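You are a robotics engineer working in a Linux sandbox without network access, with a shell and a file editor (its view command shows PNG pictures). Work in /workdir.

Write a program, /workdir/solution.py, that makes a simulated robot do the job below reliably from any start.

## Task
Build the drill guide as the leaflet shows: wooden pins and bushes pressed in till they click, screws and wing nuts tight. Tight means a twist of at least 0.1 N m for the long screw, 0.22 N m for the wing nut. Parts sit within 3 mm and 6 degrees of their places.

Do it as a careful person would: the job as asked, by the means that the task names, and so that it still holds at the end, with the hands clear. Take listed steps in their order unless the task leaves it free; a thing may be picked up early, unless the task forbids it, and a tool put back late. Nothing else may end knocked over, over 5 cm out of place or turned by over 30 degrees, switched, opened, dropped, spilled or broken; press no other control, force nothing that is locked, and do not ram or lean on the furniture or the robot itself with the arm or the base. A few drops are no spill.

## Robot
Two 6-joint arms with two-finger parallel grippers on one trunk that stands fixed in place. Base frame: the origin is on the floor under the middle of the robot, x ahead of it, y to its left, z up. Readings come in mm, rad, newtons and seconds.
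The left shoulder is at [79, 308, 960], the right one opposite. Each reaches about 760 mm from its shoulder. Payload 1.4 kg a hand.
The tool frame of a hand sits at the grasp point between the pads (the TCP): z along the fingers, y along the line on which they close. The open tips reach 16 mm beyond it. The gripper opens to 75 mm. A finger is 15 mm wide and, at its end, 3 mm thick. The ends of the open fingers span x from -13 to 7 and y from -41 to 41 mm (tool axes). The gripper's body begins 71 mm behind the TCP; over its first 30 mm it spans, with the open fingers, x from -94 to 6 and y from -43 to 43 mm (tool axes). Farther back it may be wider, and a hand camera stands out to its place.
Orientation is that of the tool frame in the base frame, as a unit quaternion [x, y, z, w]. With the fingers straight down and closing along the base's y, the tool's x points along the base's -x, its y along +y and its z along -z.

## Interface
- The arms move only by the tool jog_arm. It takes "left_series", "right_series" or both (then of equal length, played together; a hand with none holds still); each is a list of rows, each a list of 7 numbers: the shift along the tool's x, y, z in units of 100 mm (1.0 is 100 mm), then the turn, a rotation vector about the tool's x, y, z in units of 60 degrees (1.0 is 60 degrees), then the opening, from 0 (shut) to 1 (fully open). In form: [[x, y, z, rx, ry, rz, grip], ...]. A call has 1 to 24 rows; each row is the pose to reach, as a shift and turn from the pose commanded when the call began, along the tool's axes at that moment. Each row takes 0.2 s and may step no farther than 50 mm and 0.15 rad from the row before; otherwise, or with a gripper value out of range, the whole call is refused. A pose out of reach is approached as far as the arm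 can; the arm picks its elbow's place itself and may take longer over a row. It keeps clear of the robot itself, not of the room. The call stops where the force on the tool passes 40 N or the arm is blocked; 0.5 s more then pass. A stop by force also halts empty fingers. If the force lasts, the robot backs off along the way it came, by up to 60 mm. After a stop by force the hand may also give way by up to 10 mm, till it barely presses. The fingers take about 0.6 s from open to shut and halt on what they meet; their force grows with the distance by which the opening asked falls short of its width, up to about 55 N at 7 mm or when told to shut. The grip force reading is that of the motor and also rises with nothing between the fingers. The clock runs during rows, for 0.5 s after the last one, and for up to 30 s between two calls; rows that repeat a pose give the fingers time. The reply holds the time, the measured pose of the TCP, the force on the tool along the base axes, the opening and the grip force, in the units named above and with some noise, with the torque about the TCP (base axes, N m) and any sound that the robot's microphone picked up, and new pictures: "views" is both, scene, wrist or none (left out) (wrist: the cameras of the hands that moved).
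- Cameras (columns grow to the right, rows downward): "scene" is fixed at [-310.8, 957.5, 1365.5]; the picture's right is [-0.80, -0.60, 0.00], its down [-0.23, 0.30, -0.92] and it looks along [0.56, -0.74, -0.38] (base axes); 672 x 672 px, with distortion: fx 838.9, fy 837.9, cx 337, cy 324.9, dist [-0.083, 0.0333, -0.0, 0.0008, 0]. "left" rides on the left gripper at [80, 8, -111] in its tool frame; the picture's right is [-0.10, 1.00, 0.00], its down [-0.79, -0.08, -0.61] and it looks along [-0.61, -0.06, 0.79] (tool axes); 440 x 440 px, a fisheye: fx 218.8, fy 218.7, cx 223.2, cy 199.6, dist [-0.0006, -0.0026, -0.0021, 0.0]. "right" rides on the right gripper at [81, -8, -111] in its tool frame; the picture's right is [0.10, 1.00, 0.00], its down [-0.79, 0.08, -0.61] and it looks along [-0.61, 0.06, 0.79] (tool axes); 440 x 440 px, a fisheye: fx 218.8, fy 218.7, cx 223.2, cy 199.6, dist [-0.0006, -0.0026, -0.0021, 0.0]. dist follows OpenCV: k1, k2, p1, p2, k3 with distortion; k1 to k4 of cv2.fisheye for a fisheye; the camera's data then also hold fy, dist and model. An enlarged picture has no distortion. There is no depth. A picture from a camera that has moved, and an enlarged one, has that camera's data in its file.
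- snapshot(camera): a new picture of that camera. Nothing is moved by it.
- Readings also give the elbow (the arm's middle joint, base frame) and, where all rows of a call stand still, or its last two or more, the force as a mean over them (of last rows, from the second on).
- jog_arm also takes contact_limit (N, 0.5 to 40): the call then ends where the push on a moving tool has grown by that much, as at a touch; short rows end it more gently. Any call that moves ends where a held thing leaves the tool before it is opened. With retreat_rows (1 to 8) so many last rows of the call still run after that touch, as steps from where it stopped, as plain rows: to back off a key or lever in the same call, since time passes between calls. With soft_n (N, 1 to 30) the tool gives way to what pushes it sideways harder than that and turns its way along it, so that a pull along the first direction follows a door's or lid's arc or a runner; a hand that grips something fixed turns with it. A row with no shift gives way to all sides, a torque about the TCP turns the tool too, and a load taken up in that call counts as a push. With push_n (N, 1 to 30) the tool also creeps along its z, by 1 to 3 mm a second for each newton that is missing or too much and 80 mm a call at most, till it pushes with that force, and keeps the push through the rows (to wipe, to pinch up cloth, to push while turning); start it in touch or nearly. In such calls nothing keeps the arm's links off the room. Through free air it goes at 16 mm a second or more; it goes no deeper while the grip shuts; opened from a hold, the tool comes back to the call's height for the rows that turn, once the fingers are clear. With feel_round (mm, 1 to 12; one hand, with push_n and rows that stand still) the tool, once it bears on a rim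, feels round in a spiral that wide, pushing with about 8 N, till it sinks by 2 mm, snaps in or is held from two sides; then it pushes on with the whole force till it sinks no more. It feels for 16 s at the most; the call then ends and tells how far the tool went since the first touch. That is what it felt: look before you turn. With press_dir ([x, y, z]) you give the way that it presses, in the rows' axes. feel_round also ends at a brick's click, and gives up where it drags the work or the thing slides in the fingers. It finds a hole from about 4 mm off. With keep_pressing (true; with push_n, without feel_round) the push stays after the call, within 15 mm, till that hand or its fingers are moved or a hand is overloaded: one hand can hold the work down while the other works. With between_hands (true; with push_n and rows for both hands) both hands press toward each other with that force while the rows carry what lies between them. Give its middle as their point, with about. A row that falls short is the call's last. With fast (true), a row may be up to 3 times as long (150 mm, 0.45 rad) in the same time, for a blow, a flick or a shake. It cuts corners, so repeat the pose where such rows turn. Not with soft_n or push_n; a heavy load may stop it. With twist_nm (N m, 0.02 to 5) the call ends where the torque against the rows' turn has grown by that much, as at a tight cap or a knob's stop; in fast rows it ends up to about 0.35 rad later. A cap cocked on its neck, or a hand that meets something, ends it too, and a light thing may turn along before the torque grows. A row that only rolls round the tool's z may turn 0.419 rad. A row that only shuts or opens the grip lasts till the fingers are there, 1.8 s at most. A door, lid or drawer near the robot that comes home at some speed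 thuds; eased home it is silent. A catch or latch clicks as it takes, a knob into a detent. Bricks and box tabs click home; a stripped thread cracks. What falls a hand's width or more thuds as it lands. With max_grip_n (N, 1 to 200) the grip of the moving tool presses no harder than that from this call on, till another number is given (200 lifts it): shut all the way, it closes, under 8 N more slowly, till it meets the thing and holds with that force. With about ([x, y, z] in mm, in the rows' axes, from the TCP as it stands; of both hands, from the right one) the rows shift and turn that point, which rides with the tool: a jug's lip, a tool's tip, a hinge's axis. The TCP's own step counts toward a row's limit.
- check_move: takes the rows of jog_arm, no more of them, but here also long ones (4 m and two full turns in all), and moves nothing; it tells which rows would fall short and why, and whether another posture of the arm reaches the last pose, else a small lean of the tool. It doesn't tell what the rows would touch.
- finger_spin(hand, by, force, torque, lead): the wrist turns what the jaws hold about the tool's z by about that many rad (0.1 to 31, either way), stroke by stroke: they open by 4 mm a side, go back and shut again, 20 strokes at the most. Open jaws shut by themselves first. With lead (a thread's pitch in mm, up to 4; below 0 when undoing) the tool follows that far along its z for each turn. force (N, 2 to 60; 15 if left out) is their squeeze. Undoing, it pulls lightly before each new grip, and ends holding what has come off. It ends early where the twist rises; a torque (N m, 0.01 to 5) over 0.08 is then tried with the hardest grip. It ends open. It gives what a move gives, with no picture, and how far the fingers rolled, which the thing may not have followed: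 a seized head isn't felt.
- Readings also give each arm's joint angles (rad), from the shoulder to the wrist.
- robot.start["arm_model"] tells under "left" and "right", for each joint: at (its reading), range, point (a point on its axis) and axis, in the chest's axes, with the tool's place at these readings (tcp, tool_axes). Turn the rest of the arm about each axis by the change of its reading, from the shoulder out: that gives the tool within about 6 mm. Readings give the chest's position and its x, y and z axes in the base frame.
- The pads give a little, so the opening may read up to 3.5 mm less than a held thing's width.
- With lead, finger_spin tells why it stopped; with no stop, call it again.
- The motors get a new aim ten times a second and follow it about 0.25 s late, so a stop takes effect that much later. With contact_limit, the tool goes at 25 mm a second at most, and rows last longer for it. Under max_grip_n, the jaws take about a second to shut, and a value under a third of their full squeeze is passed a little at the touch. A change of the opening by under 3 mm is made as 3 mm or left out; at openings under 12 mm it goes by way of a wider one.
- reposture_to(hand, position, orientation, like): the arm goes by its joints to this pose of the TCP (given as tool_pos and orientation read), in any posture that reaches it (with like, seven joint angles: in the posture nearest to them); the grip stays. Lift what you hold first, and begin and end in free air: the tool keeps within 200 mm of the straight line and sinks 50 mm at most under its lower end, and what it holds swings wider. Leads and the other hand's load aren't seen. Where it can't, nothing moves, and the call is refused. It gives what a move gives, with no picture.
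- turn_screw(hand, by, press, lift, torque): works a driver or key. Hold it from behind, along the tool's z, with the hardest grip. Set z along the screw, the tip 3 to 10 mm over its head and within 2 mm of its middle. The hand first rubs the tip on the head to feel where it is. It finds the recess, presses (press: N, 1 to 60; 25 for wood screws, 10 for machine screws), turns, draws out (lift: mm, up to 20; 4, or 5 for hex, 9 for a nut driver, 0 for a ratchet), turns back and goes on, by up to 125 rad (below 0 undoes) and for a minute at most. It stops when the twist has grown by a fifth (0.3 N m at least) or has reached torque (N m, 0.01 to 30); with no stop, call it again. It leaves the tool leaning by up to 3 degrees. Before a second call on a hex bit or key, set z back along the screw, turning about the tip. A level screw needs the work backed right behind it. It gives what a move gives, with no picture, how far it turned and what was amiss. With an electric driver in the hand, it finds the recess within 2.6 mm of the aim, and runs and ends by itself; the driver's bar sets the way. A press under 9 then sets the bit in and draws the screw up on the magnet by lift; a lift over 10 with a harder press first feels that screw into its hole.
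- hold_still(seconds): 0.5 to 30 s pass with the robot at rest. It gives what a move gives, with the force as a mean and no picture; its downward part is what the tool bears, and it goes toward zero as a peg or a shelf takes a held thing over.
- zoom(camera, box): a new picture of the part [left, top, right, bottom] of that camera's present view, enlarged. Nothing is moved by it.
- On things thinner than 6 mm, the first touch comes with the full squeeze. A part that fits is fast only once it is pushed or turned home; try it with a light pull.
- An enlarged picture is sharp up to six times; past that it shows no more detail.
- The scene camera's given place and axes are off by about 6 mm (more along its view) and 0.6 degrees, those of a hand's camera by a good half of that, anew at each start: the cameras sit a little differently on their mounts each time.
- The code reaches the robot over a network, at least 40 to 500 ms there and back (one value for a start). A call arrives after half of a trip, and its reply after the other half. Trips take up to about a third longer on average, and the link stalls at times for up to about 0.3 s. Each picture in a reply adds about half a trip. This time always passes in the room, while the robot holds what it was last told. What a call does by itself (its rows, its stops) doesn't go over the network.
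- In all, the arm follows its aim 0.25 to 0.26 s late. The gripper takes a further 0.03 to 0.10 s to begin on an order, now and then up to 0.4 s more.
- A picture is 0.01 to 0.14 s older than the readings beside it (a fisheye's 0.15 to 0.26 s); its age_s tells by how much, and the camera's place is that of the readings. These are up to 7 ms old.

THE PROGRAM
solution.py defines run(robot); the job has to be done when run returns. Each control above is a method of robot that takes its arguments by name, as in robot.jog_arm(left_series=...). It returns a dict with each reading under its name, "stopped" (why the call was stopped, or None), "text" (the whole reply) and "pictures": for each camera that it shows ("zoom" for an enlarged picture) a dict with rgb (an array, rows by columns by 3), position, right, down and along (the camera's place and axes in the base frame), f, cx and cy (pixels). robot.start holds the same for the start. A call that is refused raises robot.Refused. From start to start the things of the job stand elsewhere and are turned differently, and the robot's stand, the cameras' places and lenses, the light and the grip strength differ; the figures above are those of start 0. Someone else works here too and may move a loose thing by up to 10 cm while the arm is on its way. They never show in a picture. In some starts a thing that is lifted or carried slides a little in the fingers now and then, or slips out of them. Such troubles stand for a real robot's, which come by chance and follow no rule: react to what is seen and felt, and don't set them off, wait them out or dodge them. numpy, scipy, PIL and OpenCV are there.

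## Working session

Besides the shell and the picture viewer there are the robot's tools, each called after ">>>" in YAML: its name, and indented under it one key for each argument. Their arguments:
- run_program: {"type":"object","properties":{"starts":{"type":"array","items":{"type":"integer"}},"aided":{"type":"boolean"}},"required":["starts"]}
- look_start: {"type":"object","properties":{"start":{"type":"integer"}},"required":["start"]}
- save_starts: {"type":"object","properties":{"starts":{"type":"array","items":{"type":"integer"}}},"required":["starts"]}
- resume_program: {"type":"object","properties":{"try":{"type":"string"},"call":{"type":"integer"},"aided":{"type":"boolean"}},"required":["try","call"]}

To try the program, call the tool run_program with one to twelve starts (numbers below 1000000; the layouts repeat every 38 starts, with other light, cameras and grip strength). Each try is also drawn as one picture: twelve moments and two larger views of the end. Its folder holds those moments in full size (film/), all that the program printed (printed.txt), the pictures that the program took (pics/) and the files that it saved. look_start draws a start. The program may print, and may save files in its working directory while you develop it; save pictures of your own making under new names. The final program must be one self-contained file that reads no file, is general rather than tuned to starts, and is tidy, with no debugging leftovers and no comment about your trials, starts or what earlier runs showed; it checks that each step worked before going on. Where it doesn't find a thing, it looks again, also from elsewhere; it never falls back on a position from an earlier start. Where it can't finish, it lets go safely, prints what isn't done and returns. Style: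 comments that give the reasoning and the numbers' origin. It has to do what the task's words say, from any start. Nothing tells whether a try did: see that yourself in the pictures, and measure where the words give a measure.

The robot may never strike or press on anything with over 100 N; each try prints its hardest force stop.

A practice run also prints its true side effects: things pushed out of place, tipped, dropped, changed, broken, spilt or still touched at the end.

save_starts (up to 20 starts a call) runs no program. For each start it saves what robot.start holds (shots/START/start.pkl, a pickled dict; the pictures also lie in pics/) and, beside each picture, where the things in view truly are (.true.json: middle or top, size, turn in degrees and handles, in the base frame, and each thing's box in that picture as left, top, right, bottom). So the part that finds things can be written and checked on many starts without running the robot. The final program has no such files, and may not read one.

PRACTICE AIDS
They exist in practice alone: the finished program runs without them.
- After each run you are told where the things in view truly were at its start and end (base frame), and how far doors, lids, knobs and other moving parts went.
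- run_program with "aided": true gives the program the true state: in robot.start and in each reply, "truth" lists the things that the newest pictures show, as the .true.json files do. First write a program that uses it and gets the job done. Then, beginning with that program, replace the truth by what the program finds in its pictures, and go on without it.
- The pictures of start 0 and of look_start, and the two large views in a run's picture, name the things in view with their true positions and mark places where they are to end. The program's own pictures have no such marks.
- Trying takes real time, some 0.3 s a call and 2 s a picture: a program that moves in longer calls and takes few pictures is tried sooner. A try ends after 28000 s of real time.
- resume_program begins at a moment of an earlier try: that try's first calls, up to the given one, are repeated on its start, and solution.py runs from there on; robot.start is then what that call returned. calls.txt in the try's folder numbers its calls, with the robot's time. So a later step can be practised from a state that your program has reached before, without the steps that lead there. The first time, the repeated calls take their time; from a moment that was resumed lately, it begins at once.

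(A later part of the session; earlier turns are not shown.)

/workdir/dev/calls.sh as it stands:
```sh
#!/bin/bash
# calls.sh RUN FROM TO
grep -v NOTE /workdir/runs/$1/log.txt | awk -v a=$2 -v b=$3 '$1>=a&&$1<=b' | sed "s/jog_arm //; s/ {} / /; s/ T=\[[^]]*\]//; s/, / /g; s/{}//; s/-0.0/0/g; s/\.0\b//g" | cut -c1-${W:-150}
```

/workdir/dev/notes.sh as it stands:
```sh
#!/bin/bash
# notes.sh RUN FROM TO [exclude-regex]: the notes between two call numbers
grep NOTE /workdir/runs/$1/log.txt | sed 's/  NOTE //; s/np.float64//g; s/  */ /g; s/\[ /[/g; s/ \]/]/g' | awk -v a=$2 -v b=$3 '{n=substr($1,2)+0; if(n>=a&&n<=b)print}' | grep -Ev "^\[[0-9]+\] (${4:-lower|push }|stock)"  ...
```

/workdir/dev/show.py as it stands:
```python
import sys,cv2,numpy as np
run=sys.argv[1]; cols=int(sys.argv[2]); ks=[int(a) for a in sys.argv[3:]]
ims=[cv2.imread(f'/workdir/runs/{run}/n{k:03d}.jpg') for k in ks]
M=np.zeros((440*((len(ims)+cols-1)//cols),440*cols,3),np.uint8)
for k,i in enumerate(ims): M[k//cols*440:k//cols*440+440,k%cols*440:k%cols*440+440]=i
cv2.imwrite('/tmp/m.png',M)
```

```bash
cd /workdir; python dev/show.py 072_start14 3 203 204 243 244 299 300 301 245 248; dev/calls.sh 072_start14 1971 1990; dev/notes.sh 072_start14 1958 2200 'lower|push ' | cut -c1-150 | head -20
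```

```text
1971 r n=3 [0 0 0 0 0 0 0] -> t=3194.4 p=[524.7 -423.5 765.3] F=[-3.6 2 1.1] w=21.8/56.9 {"right joints allow a turn about the tool's z of": [2.094 -2
1972 r n=9 [-9.9 5.7 -28.5 -0.6 -0.2 -0.4 0] -> t=3196.8 p=[525.5 -420.4 786.8] F=[-0.3 -0.8 -1.3] w=21.8/57.1 {"right joints allow a turn about the t
1973 r n=9 [4.1 -0.1 16.3 -4.4 -0.5 -14.2 0] -> t=3199.2 p=[527.4 -418.6 776.8] F=[-4.3 0.9 -0.7] w=21.8/57.1 {"right joints allow a turn about the to
1974 zoom r
1975 r n=6 [1.4 -0.1 6.8 0.2 0.1 0.2 0] -> t=3201.2 p=[529.6 -419 772.6] F=[-0.4 0.9 1] w=21.8/56.9 {"right joints allow a turn about the tool's z of"
1976 r n=2 [2.6 -2 2.3 0.4 0.4 0.1 0] -> t=3202.2 p=[529 -419.6 769.9] F=[2.6 0.8 3.7] w=21.8/56.9 {"right joints allow a turn about the tool's z of":
1977 r n=2 [2.6 -2 2.4 0.4 0.4 0.1 0] -> t=3203.1 p=[529 -419.8 769.8] F=[1.6 0.1 2.9] w=21.8/56.6 {"right joints allow a turn about the tool's z of":
1978 r n=2 [2.5 -2 2.4 0.4 0.4 0.1 0] -> t=3204.1 p=[528.6 -421 769.9] F=[-2 1.5 2.8] w=21.8/56.7 {"right joints allow a turn about the tool's z of": 
1979 r n=2 [2.5 -1.5 2.4 0.3 0.4 0.1 0] -> t=3205.1 p=[528.6 -421.3 769.8] F=[1.9 0.4 5] w=21.8/56.9 {"right joints allow a turn about the tool's z of
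1980 r n=2 [3.1 0.6 2.4 -0.1 0.6 0 0] -> t=3206 p=[528.6 -421.3 769.6] F=[0.9 0.9 5.8] w=21.8/57 {"right joints allow a turn about the tool's z of": [
1981 r n=3 [-16.7 8.8 -13 -1 -2.4 -0.6 0] -> t=3207.2 p=[530.7 -417.7 770.7] F=[4.2 -1.5 -0.9] w=21.8/56.9 {"right joints allow a turn about the tool'
1982 r n=3 [0 0 0 0 0 0 31.8] -> t=3209.4 p=[530.5 -418.4 770.3] F=[0.2 -0.4 -0.3] w=31.9/0 {"right joints allow a turn about the tool's z of": [2.269
1983 r n=7 [-6.7 3.3 -18.1 -0.3 0 -0.2 31.8] -> t=3211.4 p=[531.5 -414.8 785] F=[0.1 0.5 -1.1] w=31.9/0 {"right joints allow a turn about the tool's z
1984 r n=6 [-0.3 0.1 0.4 7.5 0.1 28.8 34] -> t=3216.7 p=[533.2 -413.5 786.7] F=[3.3 -1.4 -1.3] w=34.7/0.1 {"right joints allow a turn about the tool's
1985 zoom r
1986 r n=8 [-7.1 -3.7 -63.7 -3.1 5.1 -14.5 75] -> t=3219 p=[522.8 -413.3 848.1] F=[-1.9 0.2 -1.2] w=74.8/0.1 {"right joints allow a turn about the too
1987 snapshot r
1988 r n=7 [-13 83 0.1 -1.9 -1.7 -9.4 75] -> t=3221.1 p=[558.5 -338.2 858.3] F=[-4.2 0.5 -0.4] w=74.8/0 {"right joints allow a turn about the tool's z
1989 snapshot r
1990 r n=7 [-35 -61 -6.3 1.6 -5.9 6.3 75] -> t=3223.2 p=[584.5 -399.9 870.3] F=[-4.1 0.8 -0.7] w=74.8/0 {"right joints allow a turn about the tool's z
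[1958] work washer 0.52 [-0.8 1.6 0.] -0.60 #297
[1958] high washer 0.90 [-0.6 -0.9 0.6] #298
[1958] DONE 15 washer t=3172 cpu=209
[1958] plan washer [475. -422. 753.] 0 [(6.2, 'r', 15, True)]
[1961] look washer 0.82 [-1.1 -0.9 0.] 0.00 #299
[1971] grip 21.80 24 [0.6 -0.6 1.1] [0.1 0.3 0.3]
[1974] in hand washer 0.88 [-0.4 -0.1 1.] [0.1 -0.1 0.3] #300
[1983] plan washer [479.5 -418.1 753.] 0 [(6.2, 'r', 15, True)]
[1985] look washer 0.32 [-6.9 1.2 0.] 0.33 #301
[1985] TROUBLE the washer is not where it was seen
[2067] look washer 0.21 [-1.4 -0.4 0.] 0.00 #302
[2069] look washer 0.18 [-9.6 -0.1 0.] 0.00 #303
[2071] look washer 0.12 [-4.9 9.1 0.] 0.00 #304
[2075] look washer 0.09 [8.6 -1.5 0.] 0.00 #305
[2075] TROUBLE the washer is nowhere to be seen
[2148] look washer 0.17 [-8.2 -2.7 0.] 0.00 #306
[2150] look washer 0.20 [-1.4 -0.5 0.] 0.00 #307
[2150] TROUBLE no washer is to be seen
```

View /tmp/m.png

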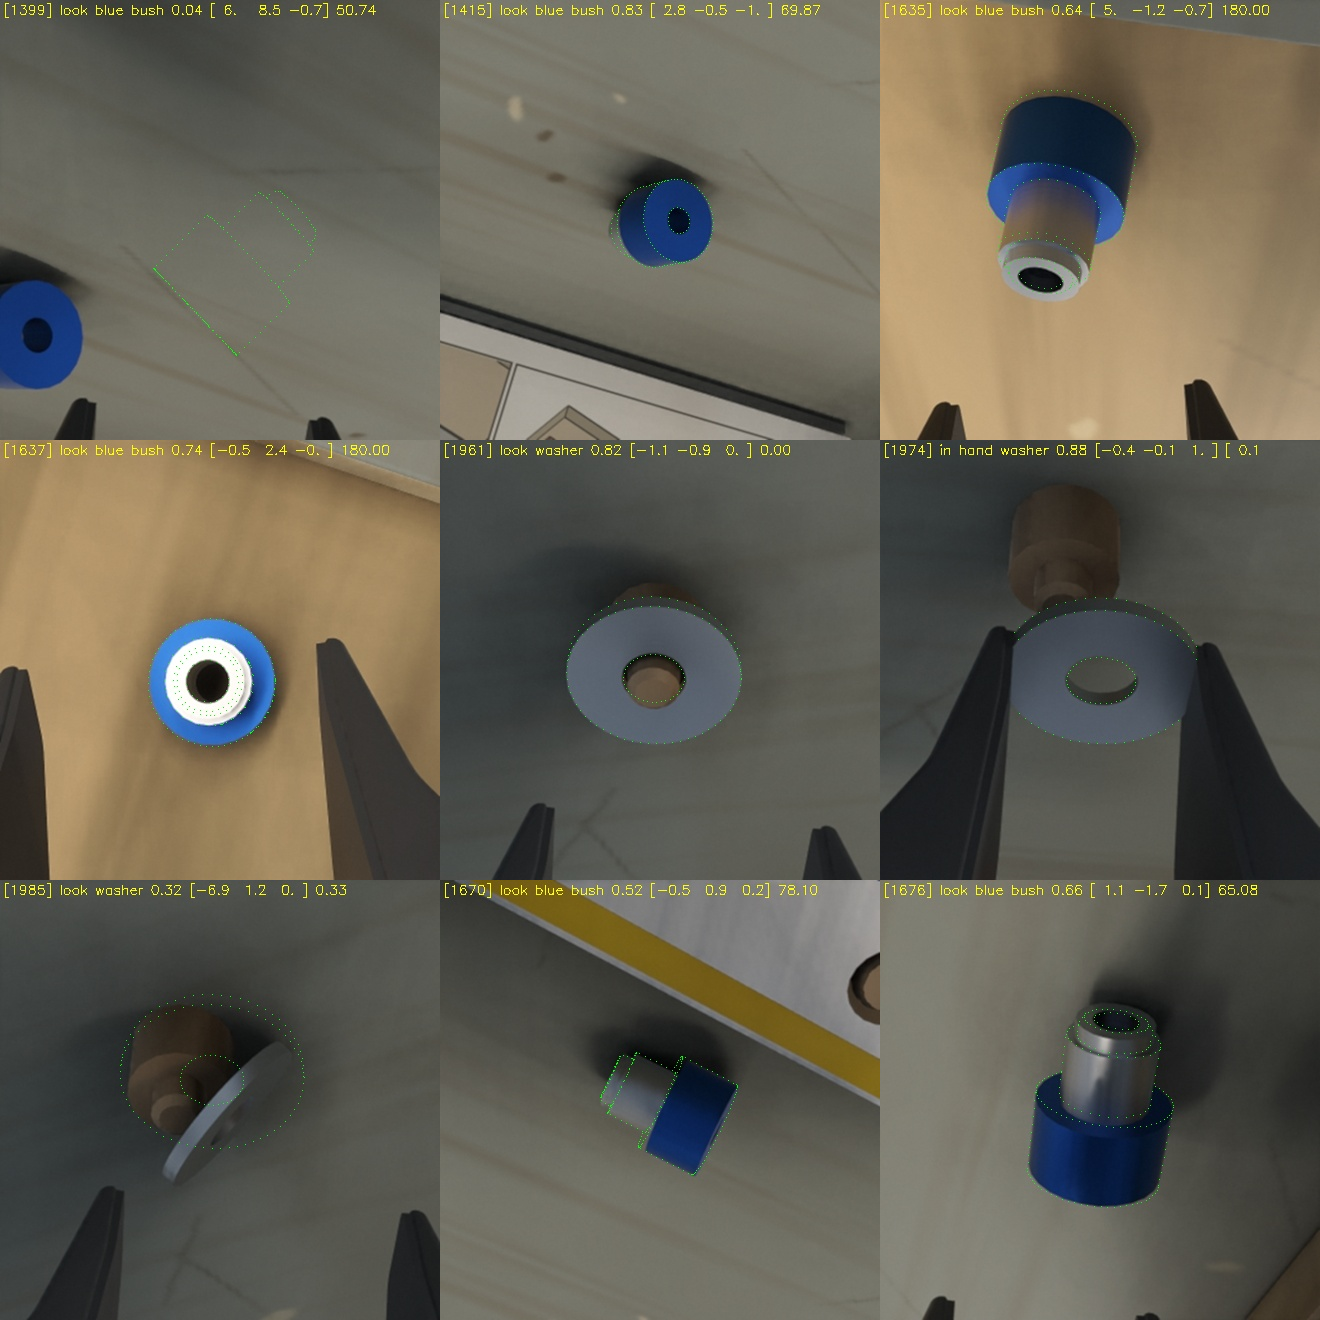

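```bash
cd /workdir; cat src/65_grasps.py
```

```text
# ======================================================================================
# Choosing grasps
# ======================================================================================

# Where the pads take a part: the height on its axis, the axis along which they close, the
# width there, and how much worse that is than the first choice. A grip from end to end
# cannot set a part upright; it serves to fetch one that lies awkwardly.
BUSH_GRIPS = [(19, Y, 18, 0), (16, Y, 18, 0.2), (4.5, Y, 12, 1), (10.5, Z, 21, 3)]
GRIPS = {
    "pin": [(36, Y, 10, 0), (22, Y, 10, 1), (22, Z, 44, 3)],
    "blue bush": BUSH_GRIPS, "red bush": BUSH_GRIPS,
    "index pin": [(31, Y, 20, 0), (16, Y, 12, 2), (20.5, Z, 41, 4)],
    "screw": [(26, Y, 6, 0), (20, Y, 6, 0.4), (39.5, Y, 11, 3), (21, Z, 42, 4)],
    "wing nut": [(16.5, Y, 38.4, 0), (5.75, Z, 11.5, 0)],
    "washer": [(1, Y, 24, 0)],
    "stop block": [(13, Y, 36, 0), (13, X, 49, 0.3)],
    "fence": [(12, X, 30, 0)], "plate": [(7.5, X, 50, 0)],
}
# Where on the pads (x and z of the tool), and how much worse: low parts get only a corner.
PADS = [(0, 10, 0), (0, 12.5, 0.3), (3, 13.5, 0.6), (-2.5, 13.5, 0.6), (4.3, 15, 1.2), (-3.5, 15, 1.2)]
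LEANS = np.r_[-39:-27:3, -27:42:6, 42:57:3, 57, 63]
SKEWS = (-35, -18, 18, 35)  # degrees, for a part that no hand gets at squarely
SPINS = np.array([flat_pose(0, 0, 0, angle) for angle in np.radians(np.arange(0, 360, 15))])


def lean_of(T):
    return np.degrees(np.arctan2(-T[..., 2, 0], -T[..., 2, 2]))


def strain(arm, T):
    """How awkward tool poses (a stack) are; infinite where they are out of reach.

    At a lean of 15 degrees the fingertips are straight under the wrist, which suits pushing
    and turning. Near a joint's limit or a straight elbow the arm settles less exactly.
    """
    slack = arm.slack(T)
    cost = ((lean_of(T) - 15) / 30) ** 2 + np.minimum((T[..., 2, 1] / 0.3) ** 2, 3) + 3 * np.maximum(1 - slack / 0.45, 0) ** 2
    return np.where(np.minimum(slack, arm.slack(pose(25 * Z) @ T)) > 0.04, cost, np.inf)


def fine_strain(arm, T):
    """As strain, for finding a hole: past 28 degrees of lean the camera sees its rim nearly edge on."""
    return 1.5 * strain(arm, T) + np.maximum(lean_of(T) - 28, 0) ** 2 / 40


def turning_strain(arm, T):
    """As fine_strain, for a hand that goes on to turn what it holds clockwise, by half a turn if it can."""
    later = [T.copy() for _ in range(4)]
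    for i, turned in enumerate(later):
        turned[..., :3, :3] = turn(-Z * (i + 1) * np.pi / 4) @ T[..., :3, :3]
    return fine_strain(arm, T) + 2.5 * np.logical_or.accumulate([arm.slack(turned) < 0.08 for turned in later]).sum(0)


def ease(arm, points, measure=strain):
    """The least strain with which an arm gets its fingertips to each point."""
    tools = np.array([pose(axes=hand_axes(yaw, lean)) for yaw in range(-90, 91, 30) for lean in range(5, 56, 10)])
    tools = np.tile(tools, (len(points), 1, 1, 1))
    tools[..., :3, 3] = points[:, None] + 25 * Z
    return np.minimum(measure(arm, tools).min(1), 50)


def cramp(obstacles, arm, T, opening):
    """How tight it is round a hand that comes down to T. Its tips may get close to what is below."""
    if obstacles.around(arm, T, opening) < 0.2:
        return np.inf
    room = min(obstacles.around(arm, shifted(T, height * Z), opening) for height in (3, 20))
    return 3 * max(1 - room / 3, 0) ** 2 if room > 0.2 else np.inf


def flips(kind, T):
    """The poses in which a part looks the same as at T, spins of round parts aside."""
    axes = {"stop block": (X, Y, Z), "fence": (Z,), "wing nut": (Z,), "pin": (Y,), "washer": (Y,)}.get(kind, ())
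    return [T] + [T @ swung(np.eye(4), SOLIDS[kind].middle, np.pi * axis) for axis in axes]


def nearest_alike(kind, T, other):
    """Of the poses in which a part looks as at T, the one that is turned least from another."""
    if kind not in ROUND:
        return min(flips(kind, T), key=lambda A: gap(A, other)[1])
    T = max(flips(kind, T), key=lambda A: A[:3, 2] @ other[:3, 2])
    mix = T[:3, :2].T @ other[:3, :2]
    return T @ flat_pose(0, 0, 0, np.arctan2(mix[1, 0] - mix[0, 1], mix[0, 0] + mix[1, 1]))


class Places:
    """The poses in which a part may be put down, each with how much worse it is than the best."""

    def __init__(self, cell, thing, poses, costs=0.0, early=0.0, measure=strain, later=lambda i: 0.0):
        """early: the hand may let go that much (mm) before the part is down.

        later: a further cost of the i-th pose that is too slow to be worked out for all of them.
        """
        self.poses, self.costs, self.later = np.array(poses), np.broadcast_to(costs, len(poses)), functools.cache(later)
        self.obstacles, self.early, self.strain = cell.obstacles(thing), early, measure
        self.beside = Obstacles([other for other in cell.things if other is not thing and other.kind not in SLABS], False)

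    def bounds(self, arm, hold):
        """What each costs with this hold at the least, before the room round the hand is looked at."""
        return self.strain(arm, self.tools(hold)) + self.costs

    def tools(self, hold):
        return pose(Z * self.early) @ self.poses @ inverse(hold)

    def best(self, arm, hold, opening):
        """The cost and the pose of the best one for this hold, or infinity and None."""
        tools, best = self.tools(hold), (np.inf, None)
        order = np.nonzero(lowest_of_hand(tools, 0) > MAT - 2)[0]
        costs = np.full(len(tools), np.inf)
        costs[order] = self.strain(arm, tools[order]) + self.costs[order]
        order = np.argsort(costs)[:min(np.isfinite(costs).sum(), 300)]
        order = (i for i in order[self.obstacles.under_body(tools[order])] if np.isfinite(self.later(i)))
        for i in itertools.islice(order, 20):
            if costs[i] >= best[0]:
                break
            T = tools[i]
            # The fingers may take a part up to 6 mm deeper than planned; their heels then come down on its neighbours.
            snug = self.beside.clearance(place(shifted(T, -6 * Z), finger_points(opening)), enough=2)
            cost = costs[i] + self.later(i) + cramp(self.obstacles, arm, T, opening) + min(2 - snug, 6)
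            best = (cost, self.poses[i]) if cost < best[0] else best
        return best


class Grasp:
    """An arm, the pose of its tool and its opening, and the part's pose in the shut fingers."""

    def __init__(self, arm, T, opening, width, hold, cost):
        self.arm, self.pose, self.opening, self.width, self.hold, self.cost = arm, T, opening, width, hold, cost


def closing_frames(kind, T, axis):
    """The part's like poses whose closing axis is near enough to level, each with that axis."""
    frames = flips(kind, T)
    if kind in ROUND and 15 < tilt_of(T) < 165:  # it is the same at any roll
        frames = [A @ flat_pose(0, 0, 0, np.arctan(A[2, 1] / (A[2, 0] + 1e-9))) for A in frames]
    if kind in ROUND and axis is Y:
        pairs = [(A @ spin, 1) for A in frames for spin in SPINS]
    else:
        pairs = itertools.product(frames, (1, -1))
    return [(A, sign * A[:3, :3] @ axis) for A, sign in pairs if abs(A[2, :3] @ axis) < 0.55]


def candidates(thing, skews):
    """All grasps of a part: tool poses, the part's poses once gripped, widths and costs.

    A skew is an angle by which the closing fingers turn the part on the mat.
    """
    rows = []
    leant = [(pose(axes=turn(-Y * np.radians(lean))) @ pose((-x, 0, -z)), cost) for lean in LEANS for x, z, cost in PADS]
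    for (height, axis, width, cost), skew in itertools.product(GRIPS[thing.kind], skews):
        aligned = swung(thing.pose, place(thing.pose, Z * height), Z * np.radians(skew))
        for A, closing in closing_frames(thing.kind, aligned, axis):
            risk, above = abs(skew) / 8, np.eye(4)
            if thing.kind == "wing nut" and axis is Z:
                above = pose(-5 * Z)  # between the wings there is no room for a finger
            elif thing.kind == "wing nut" and tilt_of(A) > 45:
                # One wing lies on the floor. At half the nut's roll a finger gets there, but it may well roll on.
                closing, risk = unit(closing * (1, 1, 0.5)), risk + 10
            across = unit(np.cross(closing, -Z))
            upright = pose(place(A, Z * height), np.c_[across, closing, np.cross(across, closing)]) @ above
            rows += [(upright @ offset, A, width, cost + worse + risk) for offset, worse in leant]
    return map(np.array, zip(*rows))


def lowest_of_hand(tools, widths, drop=0.0):
    """The height of the hand's lowest point for each tool pose. Its body may hang `drop` over an edge."""
    fingers = (tools[:, 2, :3] @ np.vstack(SHUT).T).min(1) - abs(tools[:, 2, 1]) * widths / 2
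    body = (tools[:, 2, :3] @ np.vstack(HAND_PIECES + CAMERA_PIECES).T).min(1) - 5
    return tools[:, 2, 3] + np.minimum(fingers, body + drop)


def choose_grasp(cell, thing, places, skews=(0,)):
    """The best grasp with which a part can be both taken and put in one of the places, or None."""
    obstacles, itself = cell.obstacles(thing), Obstacles([thing], fixed=False)
    alone = Obstacles([Thing(thing.kind, np.eye(4))], fixed=False)
    tools, parts, widths, costs = candidates(thing, skews)
    floor = floor_at(cell, thing.middle[None], thing)[0]
    costs = np.where((lowest_of_hand(tools, widths, floor - TABLE) > floor) & obstacles.under_body(tools), costs, np.inf)
    # After failures, a changing preference for some heading keeps the same grasp from being tried for ever.
    costs = costs + min(thing.failures, 2) * (1 + tools[:, :2, :2].sum(2) @ circle(0.7, 0, count=5)[2 * thing.failures % 5, :2])
    priors = np.array([costs + strain(arm, tools) for arm in cell.arms])
    best, least, placing = None, np.inf, {}
    for side, i in zip(*np.unravel_index(np.argsort(priors, None), priors.shape)):
        if priors[side, i] >= least:
            break
        arm, T, width, hold = cell.arms[side], tools[i], widths[i], inverse(tools[i]) @ parts[i]
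        key = (side, *np.rint(hold[:3] * (20, 20, 20, 1)).flat)
        if key not in placing and alone.clearance(place(inverse(hold), finger_points(width + 1.5))) < 0.3:
            placing[key] = np.inf
        for extra, worse in ((10, 0), (6, 0.5), (22, 0.5), (34, 1)):
            cost, opening = priors[side, i] + worse, min(width + extra, 75)
            if cost + placing.get(key, 0) < least and itself.clearance(place(T, finger_points(opening))) > 2.4:
                cost += cramp(obstacles, arm, T, opening)
                if cost < least and key not in placing:
                    placing[key] = places.best(arm, hold, width + 6)[0]
                if cost + placing.get(key, 0) < least:
                    least = cost + placing[key]
                    best = Grasp(arm, T, opening, width, hold, least)
    return best
```

```bash
cd /workdir; dev/notes.sh 072_start4 250 890 'lower|push |plan|stroke|work' | cut -c1-110 | awk 'NR<=400' | grep -v "in hand" | head -90
```

```text
[250] look screw 0.76 [-2.8 -1.4 -3.3] 85.21 #32
[255] look screw 0.74 [1.3 1.1 -0.1] 85.46 #33
[261] grip 3.10 6 [0.2 0.1 0.2] [0. 0.1 0.1]
[275] felt 3.42 3.40
[283] hop [0.5 -0.5 -0.9] 0.18
[292] hop [1.5 -0.7 -0.8] 0.05
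[301] hop [1.5 -1.2 -1.] 0.33
[308] hop [1.2 -0.2 -0.5] -0.06
[317] hop [0.5 -0.9 -1.1] 0.41
[325] hop [1.3 -1.2 -1.1] 0.37
[337] felt 2.30 3.60
[346] hop [1.1 -0.7 -0.2] -0.62
[355] hop [0.2 -0.8 -0.9] -0.19
[365] hop [0.9 -0.5 -0.8] 0.20
[374] hop [0.8 -0.6 -1.1] 0.49
[383] hop [1.3 -1.4 -1.2] 0.49
[389] hop [0.5 -1. -0.6] -0.01
[389] TROUBLE the screw does not go in
[401] look screw 0.76 [-0.2 1.2 -0.] 85.72 #63
[409] grip 3.20 6 [-0.2 0.1 0.1] [-0.9 0.6 0.5]
[425] felt 5.09 3.00
[434] hop [1.7 -0.3 0.5] -1.10
[441] hop [-0.2 -2.2 0.8] -1.69
[449] hop [1.2 -0.3 1.] -1.62
[456] hop [0.6 -1.9 0.8] -1.51
[462] hop [0. -0.9 1.] -1.81
[471] hop [1. -1.1 0.1] -1.09
[482] felt 2.71 2.50
[492] hop [1.5 -1.4 0.] -0.71
[501] hop [1.4 -0.9 0.1] -0.74
[510] hop [1. -0.5 -0.8] 0.13
[521] hop [0.5 -0.8 -0.8] 0.12
[528] hop [1.4 -0.6 -0.7] 0.07
[535] hop [1.5 -1.1 -0.5] -0.15
[535] TROUBLE the screw does not go in
[548] look screw 0.60 [-0.2 1.6 0.9] 100.59 #93
[550] look screw 0.54 [0.1 -2.1 -3.9] 88.85 #94
[552] look screw 0.52 [-0.1 0.3 0.1] 89.06 #95
[557] grip 3.20 6 [-0.1 -0.3 0.3] [0.3 -0.4 0.5]
[574] look screw 0.86 [-1.4 -0.6 0.3] 85.31 #97
[579] grip 3.20 6 [1.1 -0.2 0.2] [-2.3 -0. 0.7]
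[592] felt 4.26 2.60
[602] hop [0.1 -0.5 -16.3] 16.19
[603] pushed [0.1 -0.5 -16.3] 16.19 #102
[606] high screw 0.59 [-0. 0. -1.8] #104
[611] high screw 0.80 [0.3 -0.4 5.3] #106
[645] high screw 0.80 [-0.4 0.2 3.7] #108
[645] TROUBLE the screw is not home
[647] high screw 0.76 [-0.3 0.1 3.] #110
[649] high screw 0.79 [-1.4 0.5 2.4] #112
[721] high screw 0.84 [-0.7 0.2 -0.3] #114
[721] DONE 4 screw t=1191 cpu=147
[724] look screw 0.74 [0.8 2.5 -0.1] 85.87 #115
[732] grip 3.10 6 [0.3 -0.3 0.4] [-0.3 0.2 -0.]
[747] look screw 0.71 [-1.3 0.9 0.2] 85.48 #117
[754] grip 3.20 6 [0.5 -0.3 0.6] [0.4 0.5 0.3]
[767] felt 4.02 2.60
[775] hop [1. 1.6 -0.9] -0.04
[787] hop [-0. -1.2 -16.9] 16.67
[788] pushed [-0. -1.2 -16.9] 16.67 #124
[791] high screw 0.88 [-0.4 -0.2 1.9] #126
[794] high screw 0.77 [0. -0.9 3.7] #128
[887] TROUBLE the screw is not home
[889] high screw 0.81 [-0.5 0.6 -0.3] #130
```

```bash
cd /workdir; dev/notes.sh 072_start4 262 310 'lower|push |plan|stroke' | cut -c1-130;  python dev/show.py 072_start4 4 33 34 35 36 37 38 39 64 66 67 98 100
```

```text
[266] in hand screw 0.92 [-0.7 -0.3 -2.2] [0.6 0.2 0.2] #34
[266] work screw 0.72 [-1.6 0.6 -0.] -0.25 #35
[275] felt 3.42 3.40
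[277] in hand screw 0.86 [-0.4 -0.3 -0.] [-0.1 -0.6 0.2] #36
[277] work screw 0.94 [1.4 0.2 0.] -0.21 #37
[283] hop [0.5 -0.5 -0.9] 0.18
[285] in hand screw 0.87 [-0.2 -0.4 -0.1] [0.1 -0.7 -0.2] #38
[285] work screw 0.92 [0.3 0.4 0.] -0.16 #39
[292] hop [1.5 -0.7 -0.8] 0.05
[294] in hand screw 0.86 [-0.3 -0.3 -0.] [0.2 -0.6 -0.1] #40
[294] work screw 0.94 [0.1 0.2 0.] -0.14 #41
[301] hop [1.5 -1.2 -1.] 0.33
[303] in hand screw 0.87 [-0.3 -0.3 -0.] [0.2 -0.5 0.] #42
[303] work screw 0.92 [0.1 0. -0.] -0.18 #43
[308] hop [1.2 -0.2 -0.5] -0.06
[310] in hand screw 0.87 [-0.2 -0.2 -0.] [0.1 -0.4 0.] #44
[310] work screw 0.94 [-0.1 -0.4 -0.] -0.23 #45
```

View /tmp/m.png

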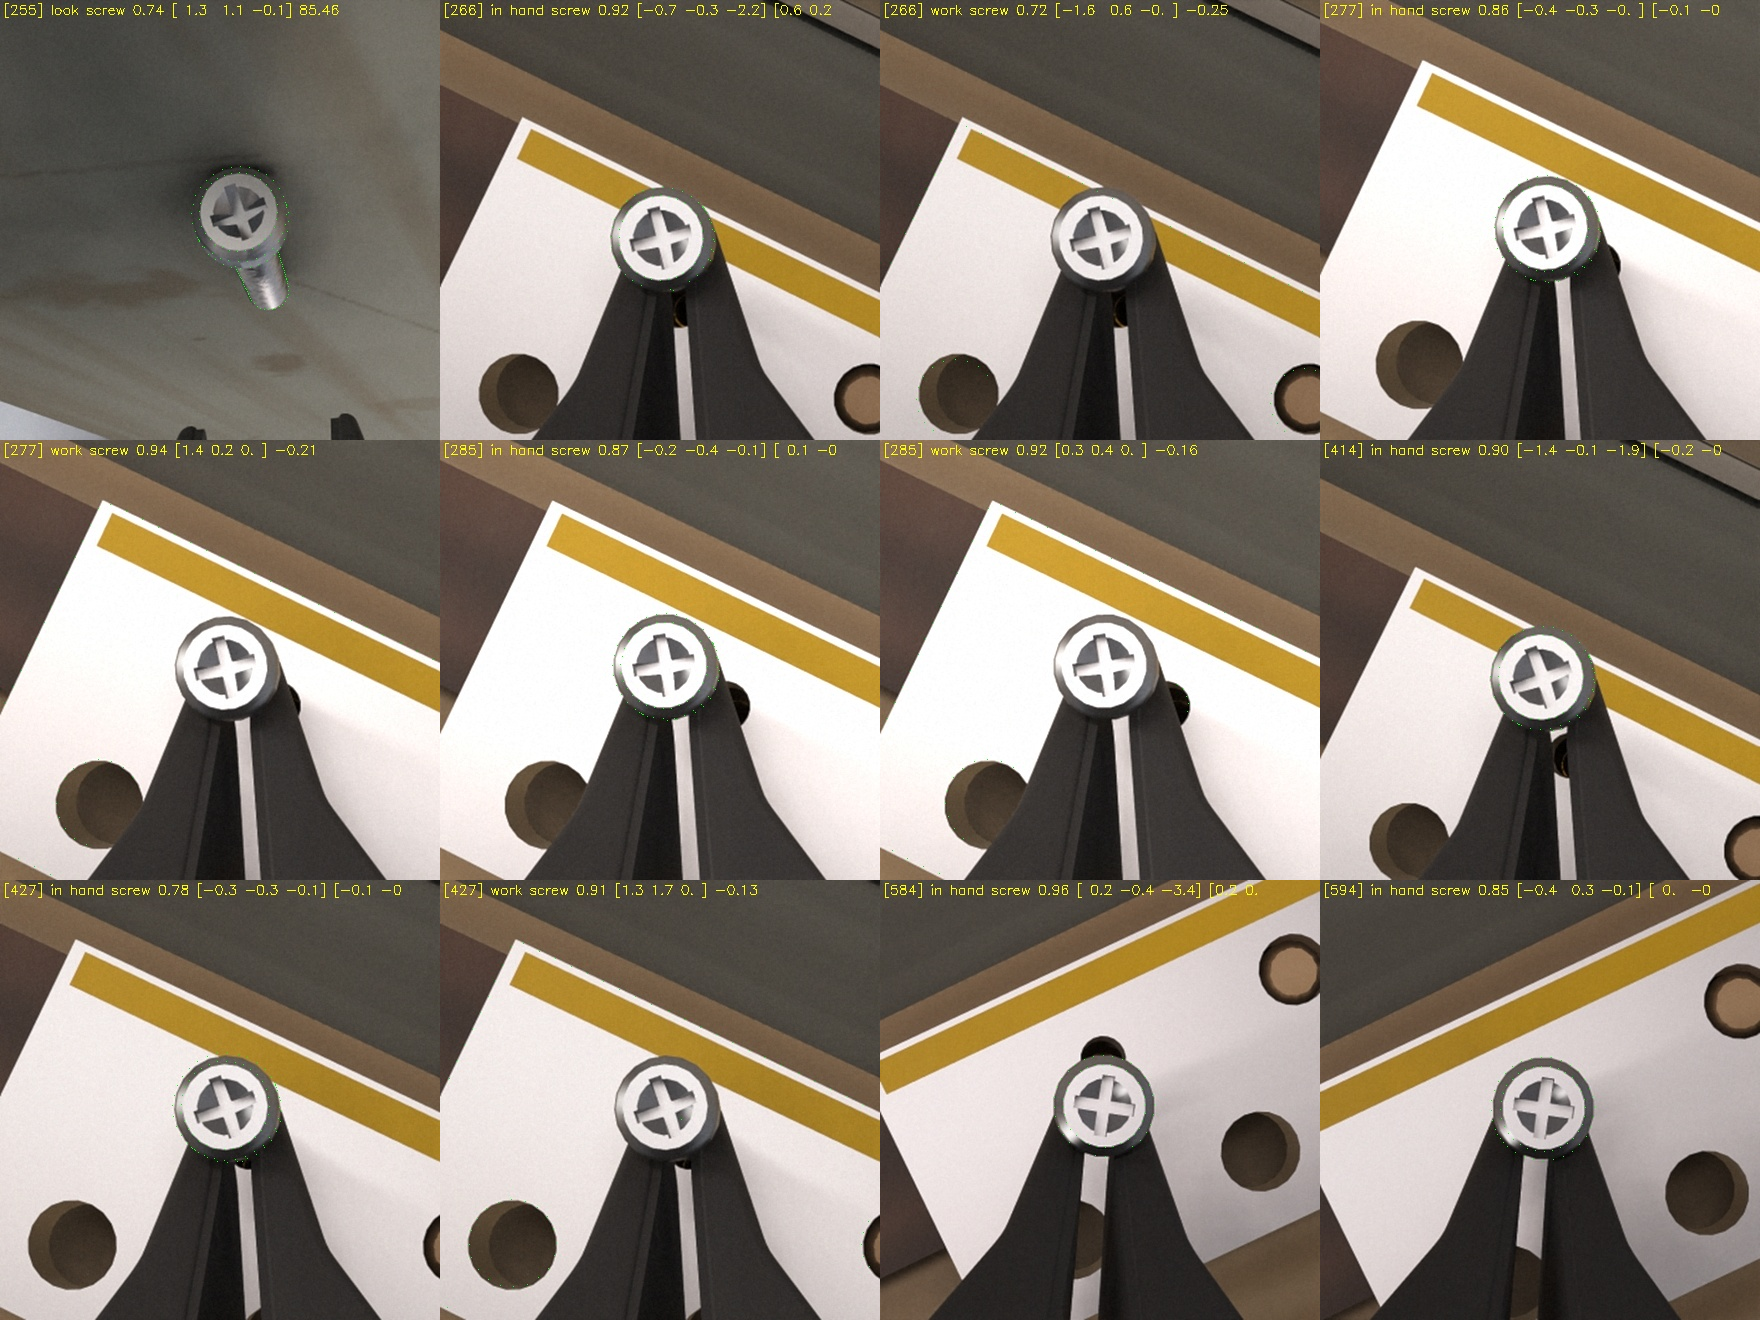

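```bash
cd /workdir; ls runs/072_start4 | grep -v "^n[0-9]" ; ls runs/072_start4/pics | sed -n '1,4p'; ls runs/072_start4/pics | grep -E "^(0?2[5-9][0-9]|0?59[0-9])_" | tr '\n' ' '; dev/calls.sh 072_start4 255 293; dev/notes.sh 072_start4 248 262 xx
```

```text
calls.txt
film
film.png
log.txt
pics
printed.txt
s-1.pk
s0.pk
s1.pk
s10.pk
s11.pk
s12.pk
s13.pk
s2.pk
s3.pk
s4.pk
s5.pk
s6.pk
s7.pk
s8.pk
s9.pk
solution.py
000_left.json
000_left.png
000_right.json
000_right.png
250_right.json 250_right.png 265_right.json 265_right.png 280_zoom.json 280_zoom.png 284_right.json 284_right.png 288_zoom.json 288_zoom.png 293_zoom.json 293_zoom.png 597_zoom.json 597_zoom.png 599_zoom.json 599_zoom.png 255 zoom l
256 l n=6 [14.5 1.6 11.2 -0.1 -0.3 -0.1 16] -> t=463.5 p=[306.3 111.6 766.3] F=[-0.3 0 2.1] w=15.8/0.1 {"left joints allow a turn about the tool's z o
257 l n=3 [0 -1.6 0.1 0.3 -0.1 -0.3 16] -> t=464.6 p=[303.3 112.5 765.7] F=[-2 -0.2 1.7] w=15.8/0.2 {"left joints allow a turn about the tool's z of":
258 l n=3 [-0.3 1.1 0.3 -0.1 0 0.3 16] -> t=465.8 p=[304.5 111.6 765.8] F=[-0.6 0.9 1.2] w=15.8/0.1 {"left joints allow a turn about the tool's z of":
259 l n=2 [2.3 0 1.9 0 0 0 16] -> t=466.8 p=[304.9 111.4 763.4] F=[-0.3 -0.2 1.1] w=15.8/0 {"left joints allow a turn about the tool's z of": [0.698 -
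260 l n=2 [2.1 -0.3 1.5 0 0 -0.1 16] -> t=467.8 p=[304.5 111.8 761] F=[0.4 -1.1 2] w=15.8/0 {"left joints allow a turn about the tool's z of": [0.698 
261 l n=3 [0 0 0 0 0 0 0] -> t=469.1 p=[304.6 111.7 760.9] F=[-1.8 0.3 1.3] w=3.1/59.2 {"left joints allow a turn about the tool's z of": [0.698 -3.49
262 l n=9 [-21.3 0.3 -18.9 -0.4 0.2 0 0] -> t=471.5 p=[303.2 112.9 785.7] F=[-0.6 -0.2 -2] w=3.1/59.1 {"left joints allow a turn about the tool's z of
263 l n=24 [-50.9 139.3 -30.8 -0.3 46.3 30.2 0] -> t=477.1 p=[442.3 80 842.7] F=[-2.7 2.1 -0.4] w=3.1/59.1 {"left joints allow a turn about the tool's
264 l n=17 [-23.7 89.1 7.1 -1.5 33.3 21.9 0] -> t=481.1 p=[501.7 8.7 853.3] F=[0.6 -0.5 0.6] w=3.1/58.9 {"left joints allow a turn about the tool's z 
265 snapshot l
266 zoom l
267 l n=4 [-3.6 -1.3 4.4 0.5 -0.2 0.4 0] -> t=482.9 p=[500 10.5 845.4] F=[-1 2.8 -0.8] w=3.1/58.7 {"left joints allow a turn about the tool's z of": [
268 l n=3 [-0.4 1.4 -0.2 -0.3 -0.1 -0.1 0] -> t=484.1 p=[500.3 10.1 845.5] F=[0.6 0.2 1.5] w=3.1/58.6 {"left joints allow a turn about the tool's z of
269 l n=2 [-2.1 0.5 2.2 -0.2 -0.1 0 0] -> t=485.1 p=[500.3 9.4 843.7] F=[-1.9 3 1.4] w=3.1/58.9 {"left joints allow a turn about the tool's z of": [0.
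270 l n=2 [-1.9 0.1 2.4 -0.1 0 0 0] -> t=486 p=[502.2 6.8 842.1] F=[-3.2 5.5 2.4] w=3.1/58.4 {"left joints allow a turn about the tool's z of": [0.175
271 l n=2 [-1.9 -2 2.1 0.4 0.1 0.2 0] -> t=487 p=[500.2 8.4 837.4] F=[-2.9 4.1 0.1] w=3.1/58.7 {"left joints allow a turn about the tool's z of": [0.1
272 l n=2 [-1.6 -0.3 2.6 0 0 0 0] -> t=488 p=[500 8.2 835.5] F=[0 0.6 0.5] w=3.1/59 {"left joints allow a turn about the tool's z of": [0.175 -3.84]}
273 l n=2 [-2.6 -0.5 4.3 0 0.1 0 0] -> t=489 p=[501.9 7.5 835.3] F=[0 1 1.3] w=3.1/58.6 {"left joints allow a turn about the tool's z of": [0.175 -3.8
274 l n=2 [-3.2 -1.6 3.7 0.3 0 0.2 0] -> t=489.9 p=[503 8.2 835] F=[-1.7 1.2 2.7] w=3.1/59 {"left joints allow a turn about the tool's z of": [0.175 -
275 l n=2 [-3.9 -1.6 3.1 0.3 -0.1 0.3 0] -> t=490.9 p=[503 7.9 834.6] F=[-2.5 2.3 4.9] w=3.1/58.3 {"left joints allow a turn about the tool's z of": [
276 l n=4 [11.6 -1.7 -18.2 -0.5 0.1 -0.4 0] -> t=492.3 p=[496.5 11.5 835.9] F=[3 -2.8 -1.4] w=3.1/58.6 {"left joints allow a turn about the tool's z o
277 zoom l
278 l n=2 [-2 -0.2 2.3 0 0 0 0] -> t=493.4 p=[496.5 11.8 835.6] F=[2.3 -2.7 0.5] w=3.1/59 {"left joints allow a turn about the tool's z of": [0.175 -3
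279 l n=2 [-2.1 0 2.2 0 0 0 0] -> t=494.4 p=[496.3 11.3 835.4] F=[2.1 -1.3 0.1] w=3.1/58.6 {"left joints allow a turn about the tool's z of": [0.175 -
280 l n=2 [-1.8 -0.2 2.4 0 0 0 0] -> t=495.4 p=[496.6 11 835.3] F=[-0.1 -0.6 0.8] w=3.2/59.1 {"left joints allow a turn about the tool's z of": [0.175
281 l n=2 [-1.9 -0.5 2.3 0.1 0 0 0] -> t=496.4 p=[497 11 835.1] F=[1.3 -2.9 2.3] w=3.2/58.6 {"left joints allow a turn about the tool's z of": [0.175 
282 l n=2 [-4 -1.8 2.7 0.4 -0.8 0.3 0] -> t=497.4 p=[496.6 10.8 834.6] F=[-0.4 1.6 2.3] w=3.2/59.4 {"left joints allow a turn about the tool's z of": 
283 l n=2 [-4 -1.9 2.7 0.4 -0.8 0.3 0] -> t=498.3 p=[496.7 10.8 834.3] F=[0.7 -2.2 3.1] w=3.2/59.5 {"left joints allow a turn about the tool's z of": 
284 l n=4 [16.6 4.8 -14.1 -0.9 2.2 -0.7 0] -> t=499.7 p=[495.8 13.5 836.1] F=[-0.4 1.7 -0.5] w=3.2/59 {"left joints allow a turn about the tool's z of
285 zoom l
286 l n=3 [-0.3 1.6 -0.1 -0.4 -0.1 -0.1 0] -> t=501.1 p=[496.6 12.2 836.3] F=[-1.2 2.5 0.2] w=3.2/58.6 {"left joints allow a turn about the tool's z o
287 l n=2 [-2 0 2.2 0 0 0 0] -> t=502.1 p=[496.6 11.1 836.4] F=[-0.2 -0.6 -0.2] w=3.2/59.2 {"left joints allow a turn about the tool's z of": [0.175 -
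288 l n=2 [-1.7 -0.6 2.5 0.1 0 0 0] -> t=503 p=[497.7 10.5 835.6] F=[0.7 -2.1 0.3] w=3.2/59.3 {"left joints allow a turn about the tool's z of": [0.17
289 l n=2 [-2 -1.4 2.1 0.3 0 0.2 0] -> t=504 p=[497.4 10.5 835] F=[-1.8 2.9 1.4] w=3.2/58.8 {"left joints allow a turn about the tool's z of": [0.175 
290 l n=2 [-1.8 -1.2 2.3 0.2 0 0.1 0] -> t=505 p=[497.3 10.3 834.8] F=[-0.3 1.5 1.6] w=3.2/58.9 {"left joints allow a turn about the tool's z of": [0.
291 l n=2 [-1.7 -1.3 2.3 0.3 0.1 0.1 0] -> t=506 p=[497.5 10.8 834.5] F=[-1.1 1.6 2] w=3.2/59 {"left joints allow a turn about the tool's z of": [0.17
292 l n=2 [-2 -1.1 2.1 0.2 0 0.1 0] -> t=506.9 p=[497.9 11 834.4] F=[-0.7 -0.5 3.1] w=3.2/58.5 {"left joints allow a turn about the tool's z of": [0.1
293 l n=4 [11.9 3.5 -13.1 -0.4 0.7 -0.5 0] -> t=508.3 p=[496.1 13.1 835.7] F=[-0.7 0.7 -0.7] w=3.2/58.6 {"left joints allow a turn about the tool's z 
[250] look screw 0.76 [-2.8 -1.4 -3.3] 85.21 #32
[250] plan screw [404.2 48.5 746.7] 85 [(7.4, 'l', 48, True)]
[255] look screw 0.74 [1.3 1.1 -0.1] 85.46 #33
[258] lower [-0.1 0.2 -4.5] 0.00
[259] lower [-0.5 0.4 -2.1] -0.05
[260] lower [-0.1 0. 0.3] 0.80
[261] grip 3.10 6 [0.2 0.1 0.2] [0. 0.1 0.1]
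```

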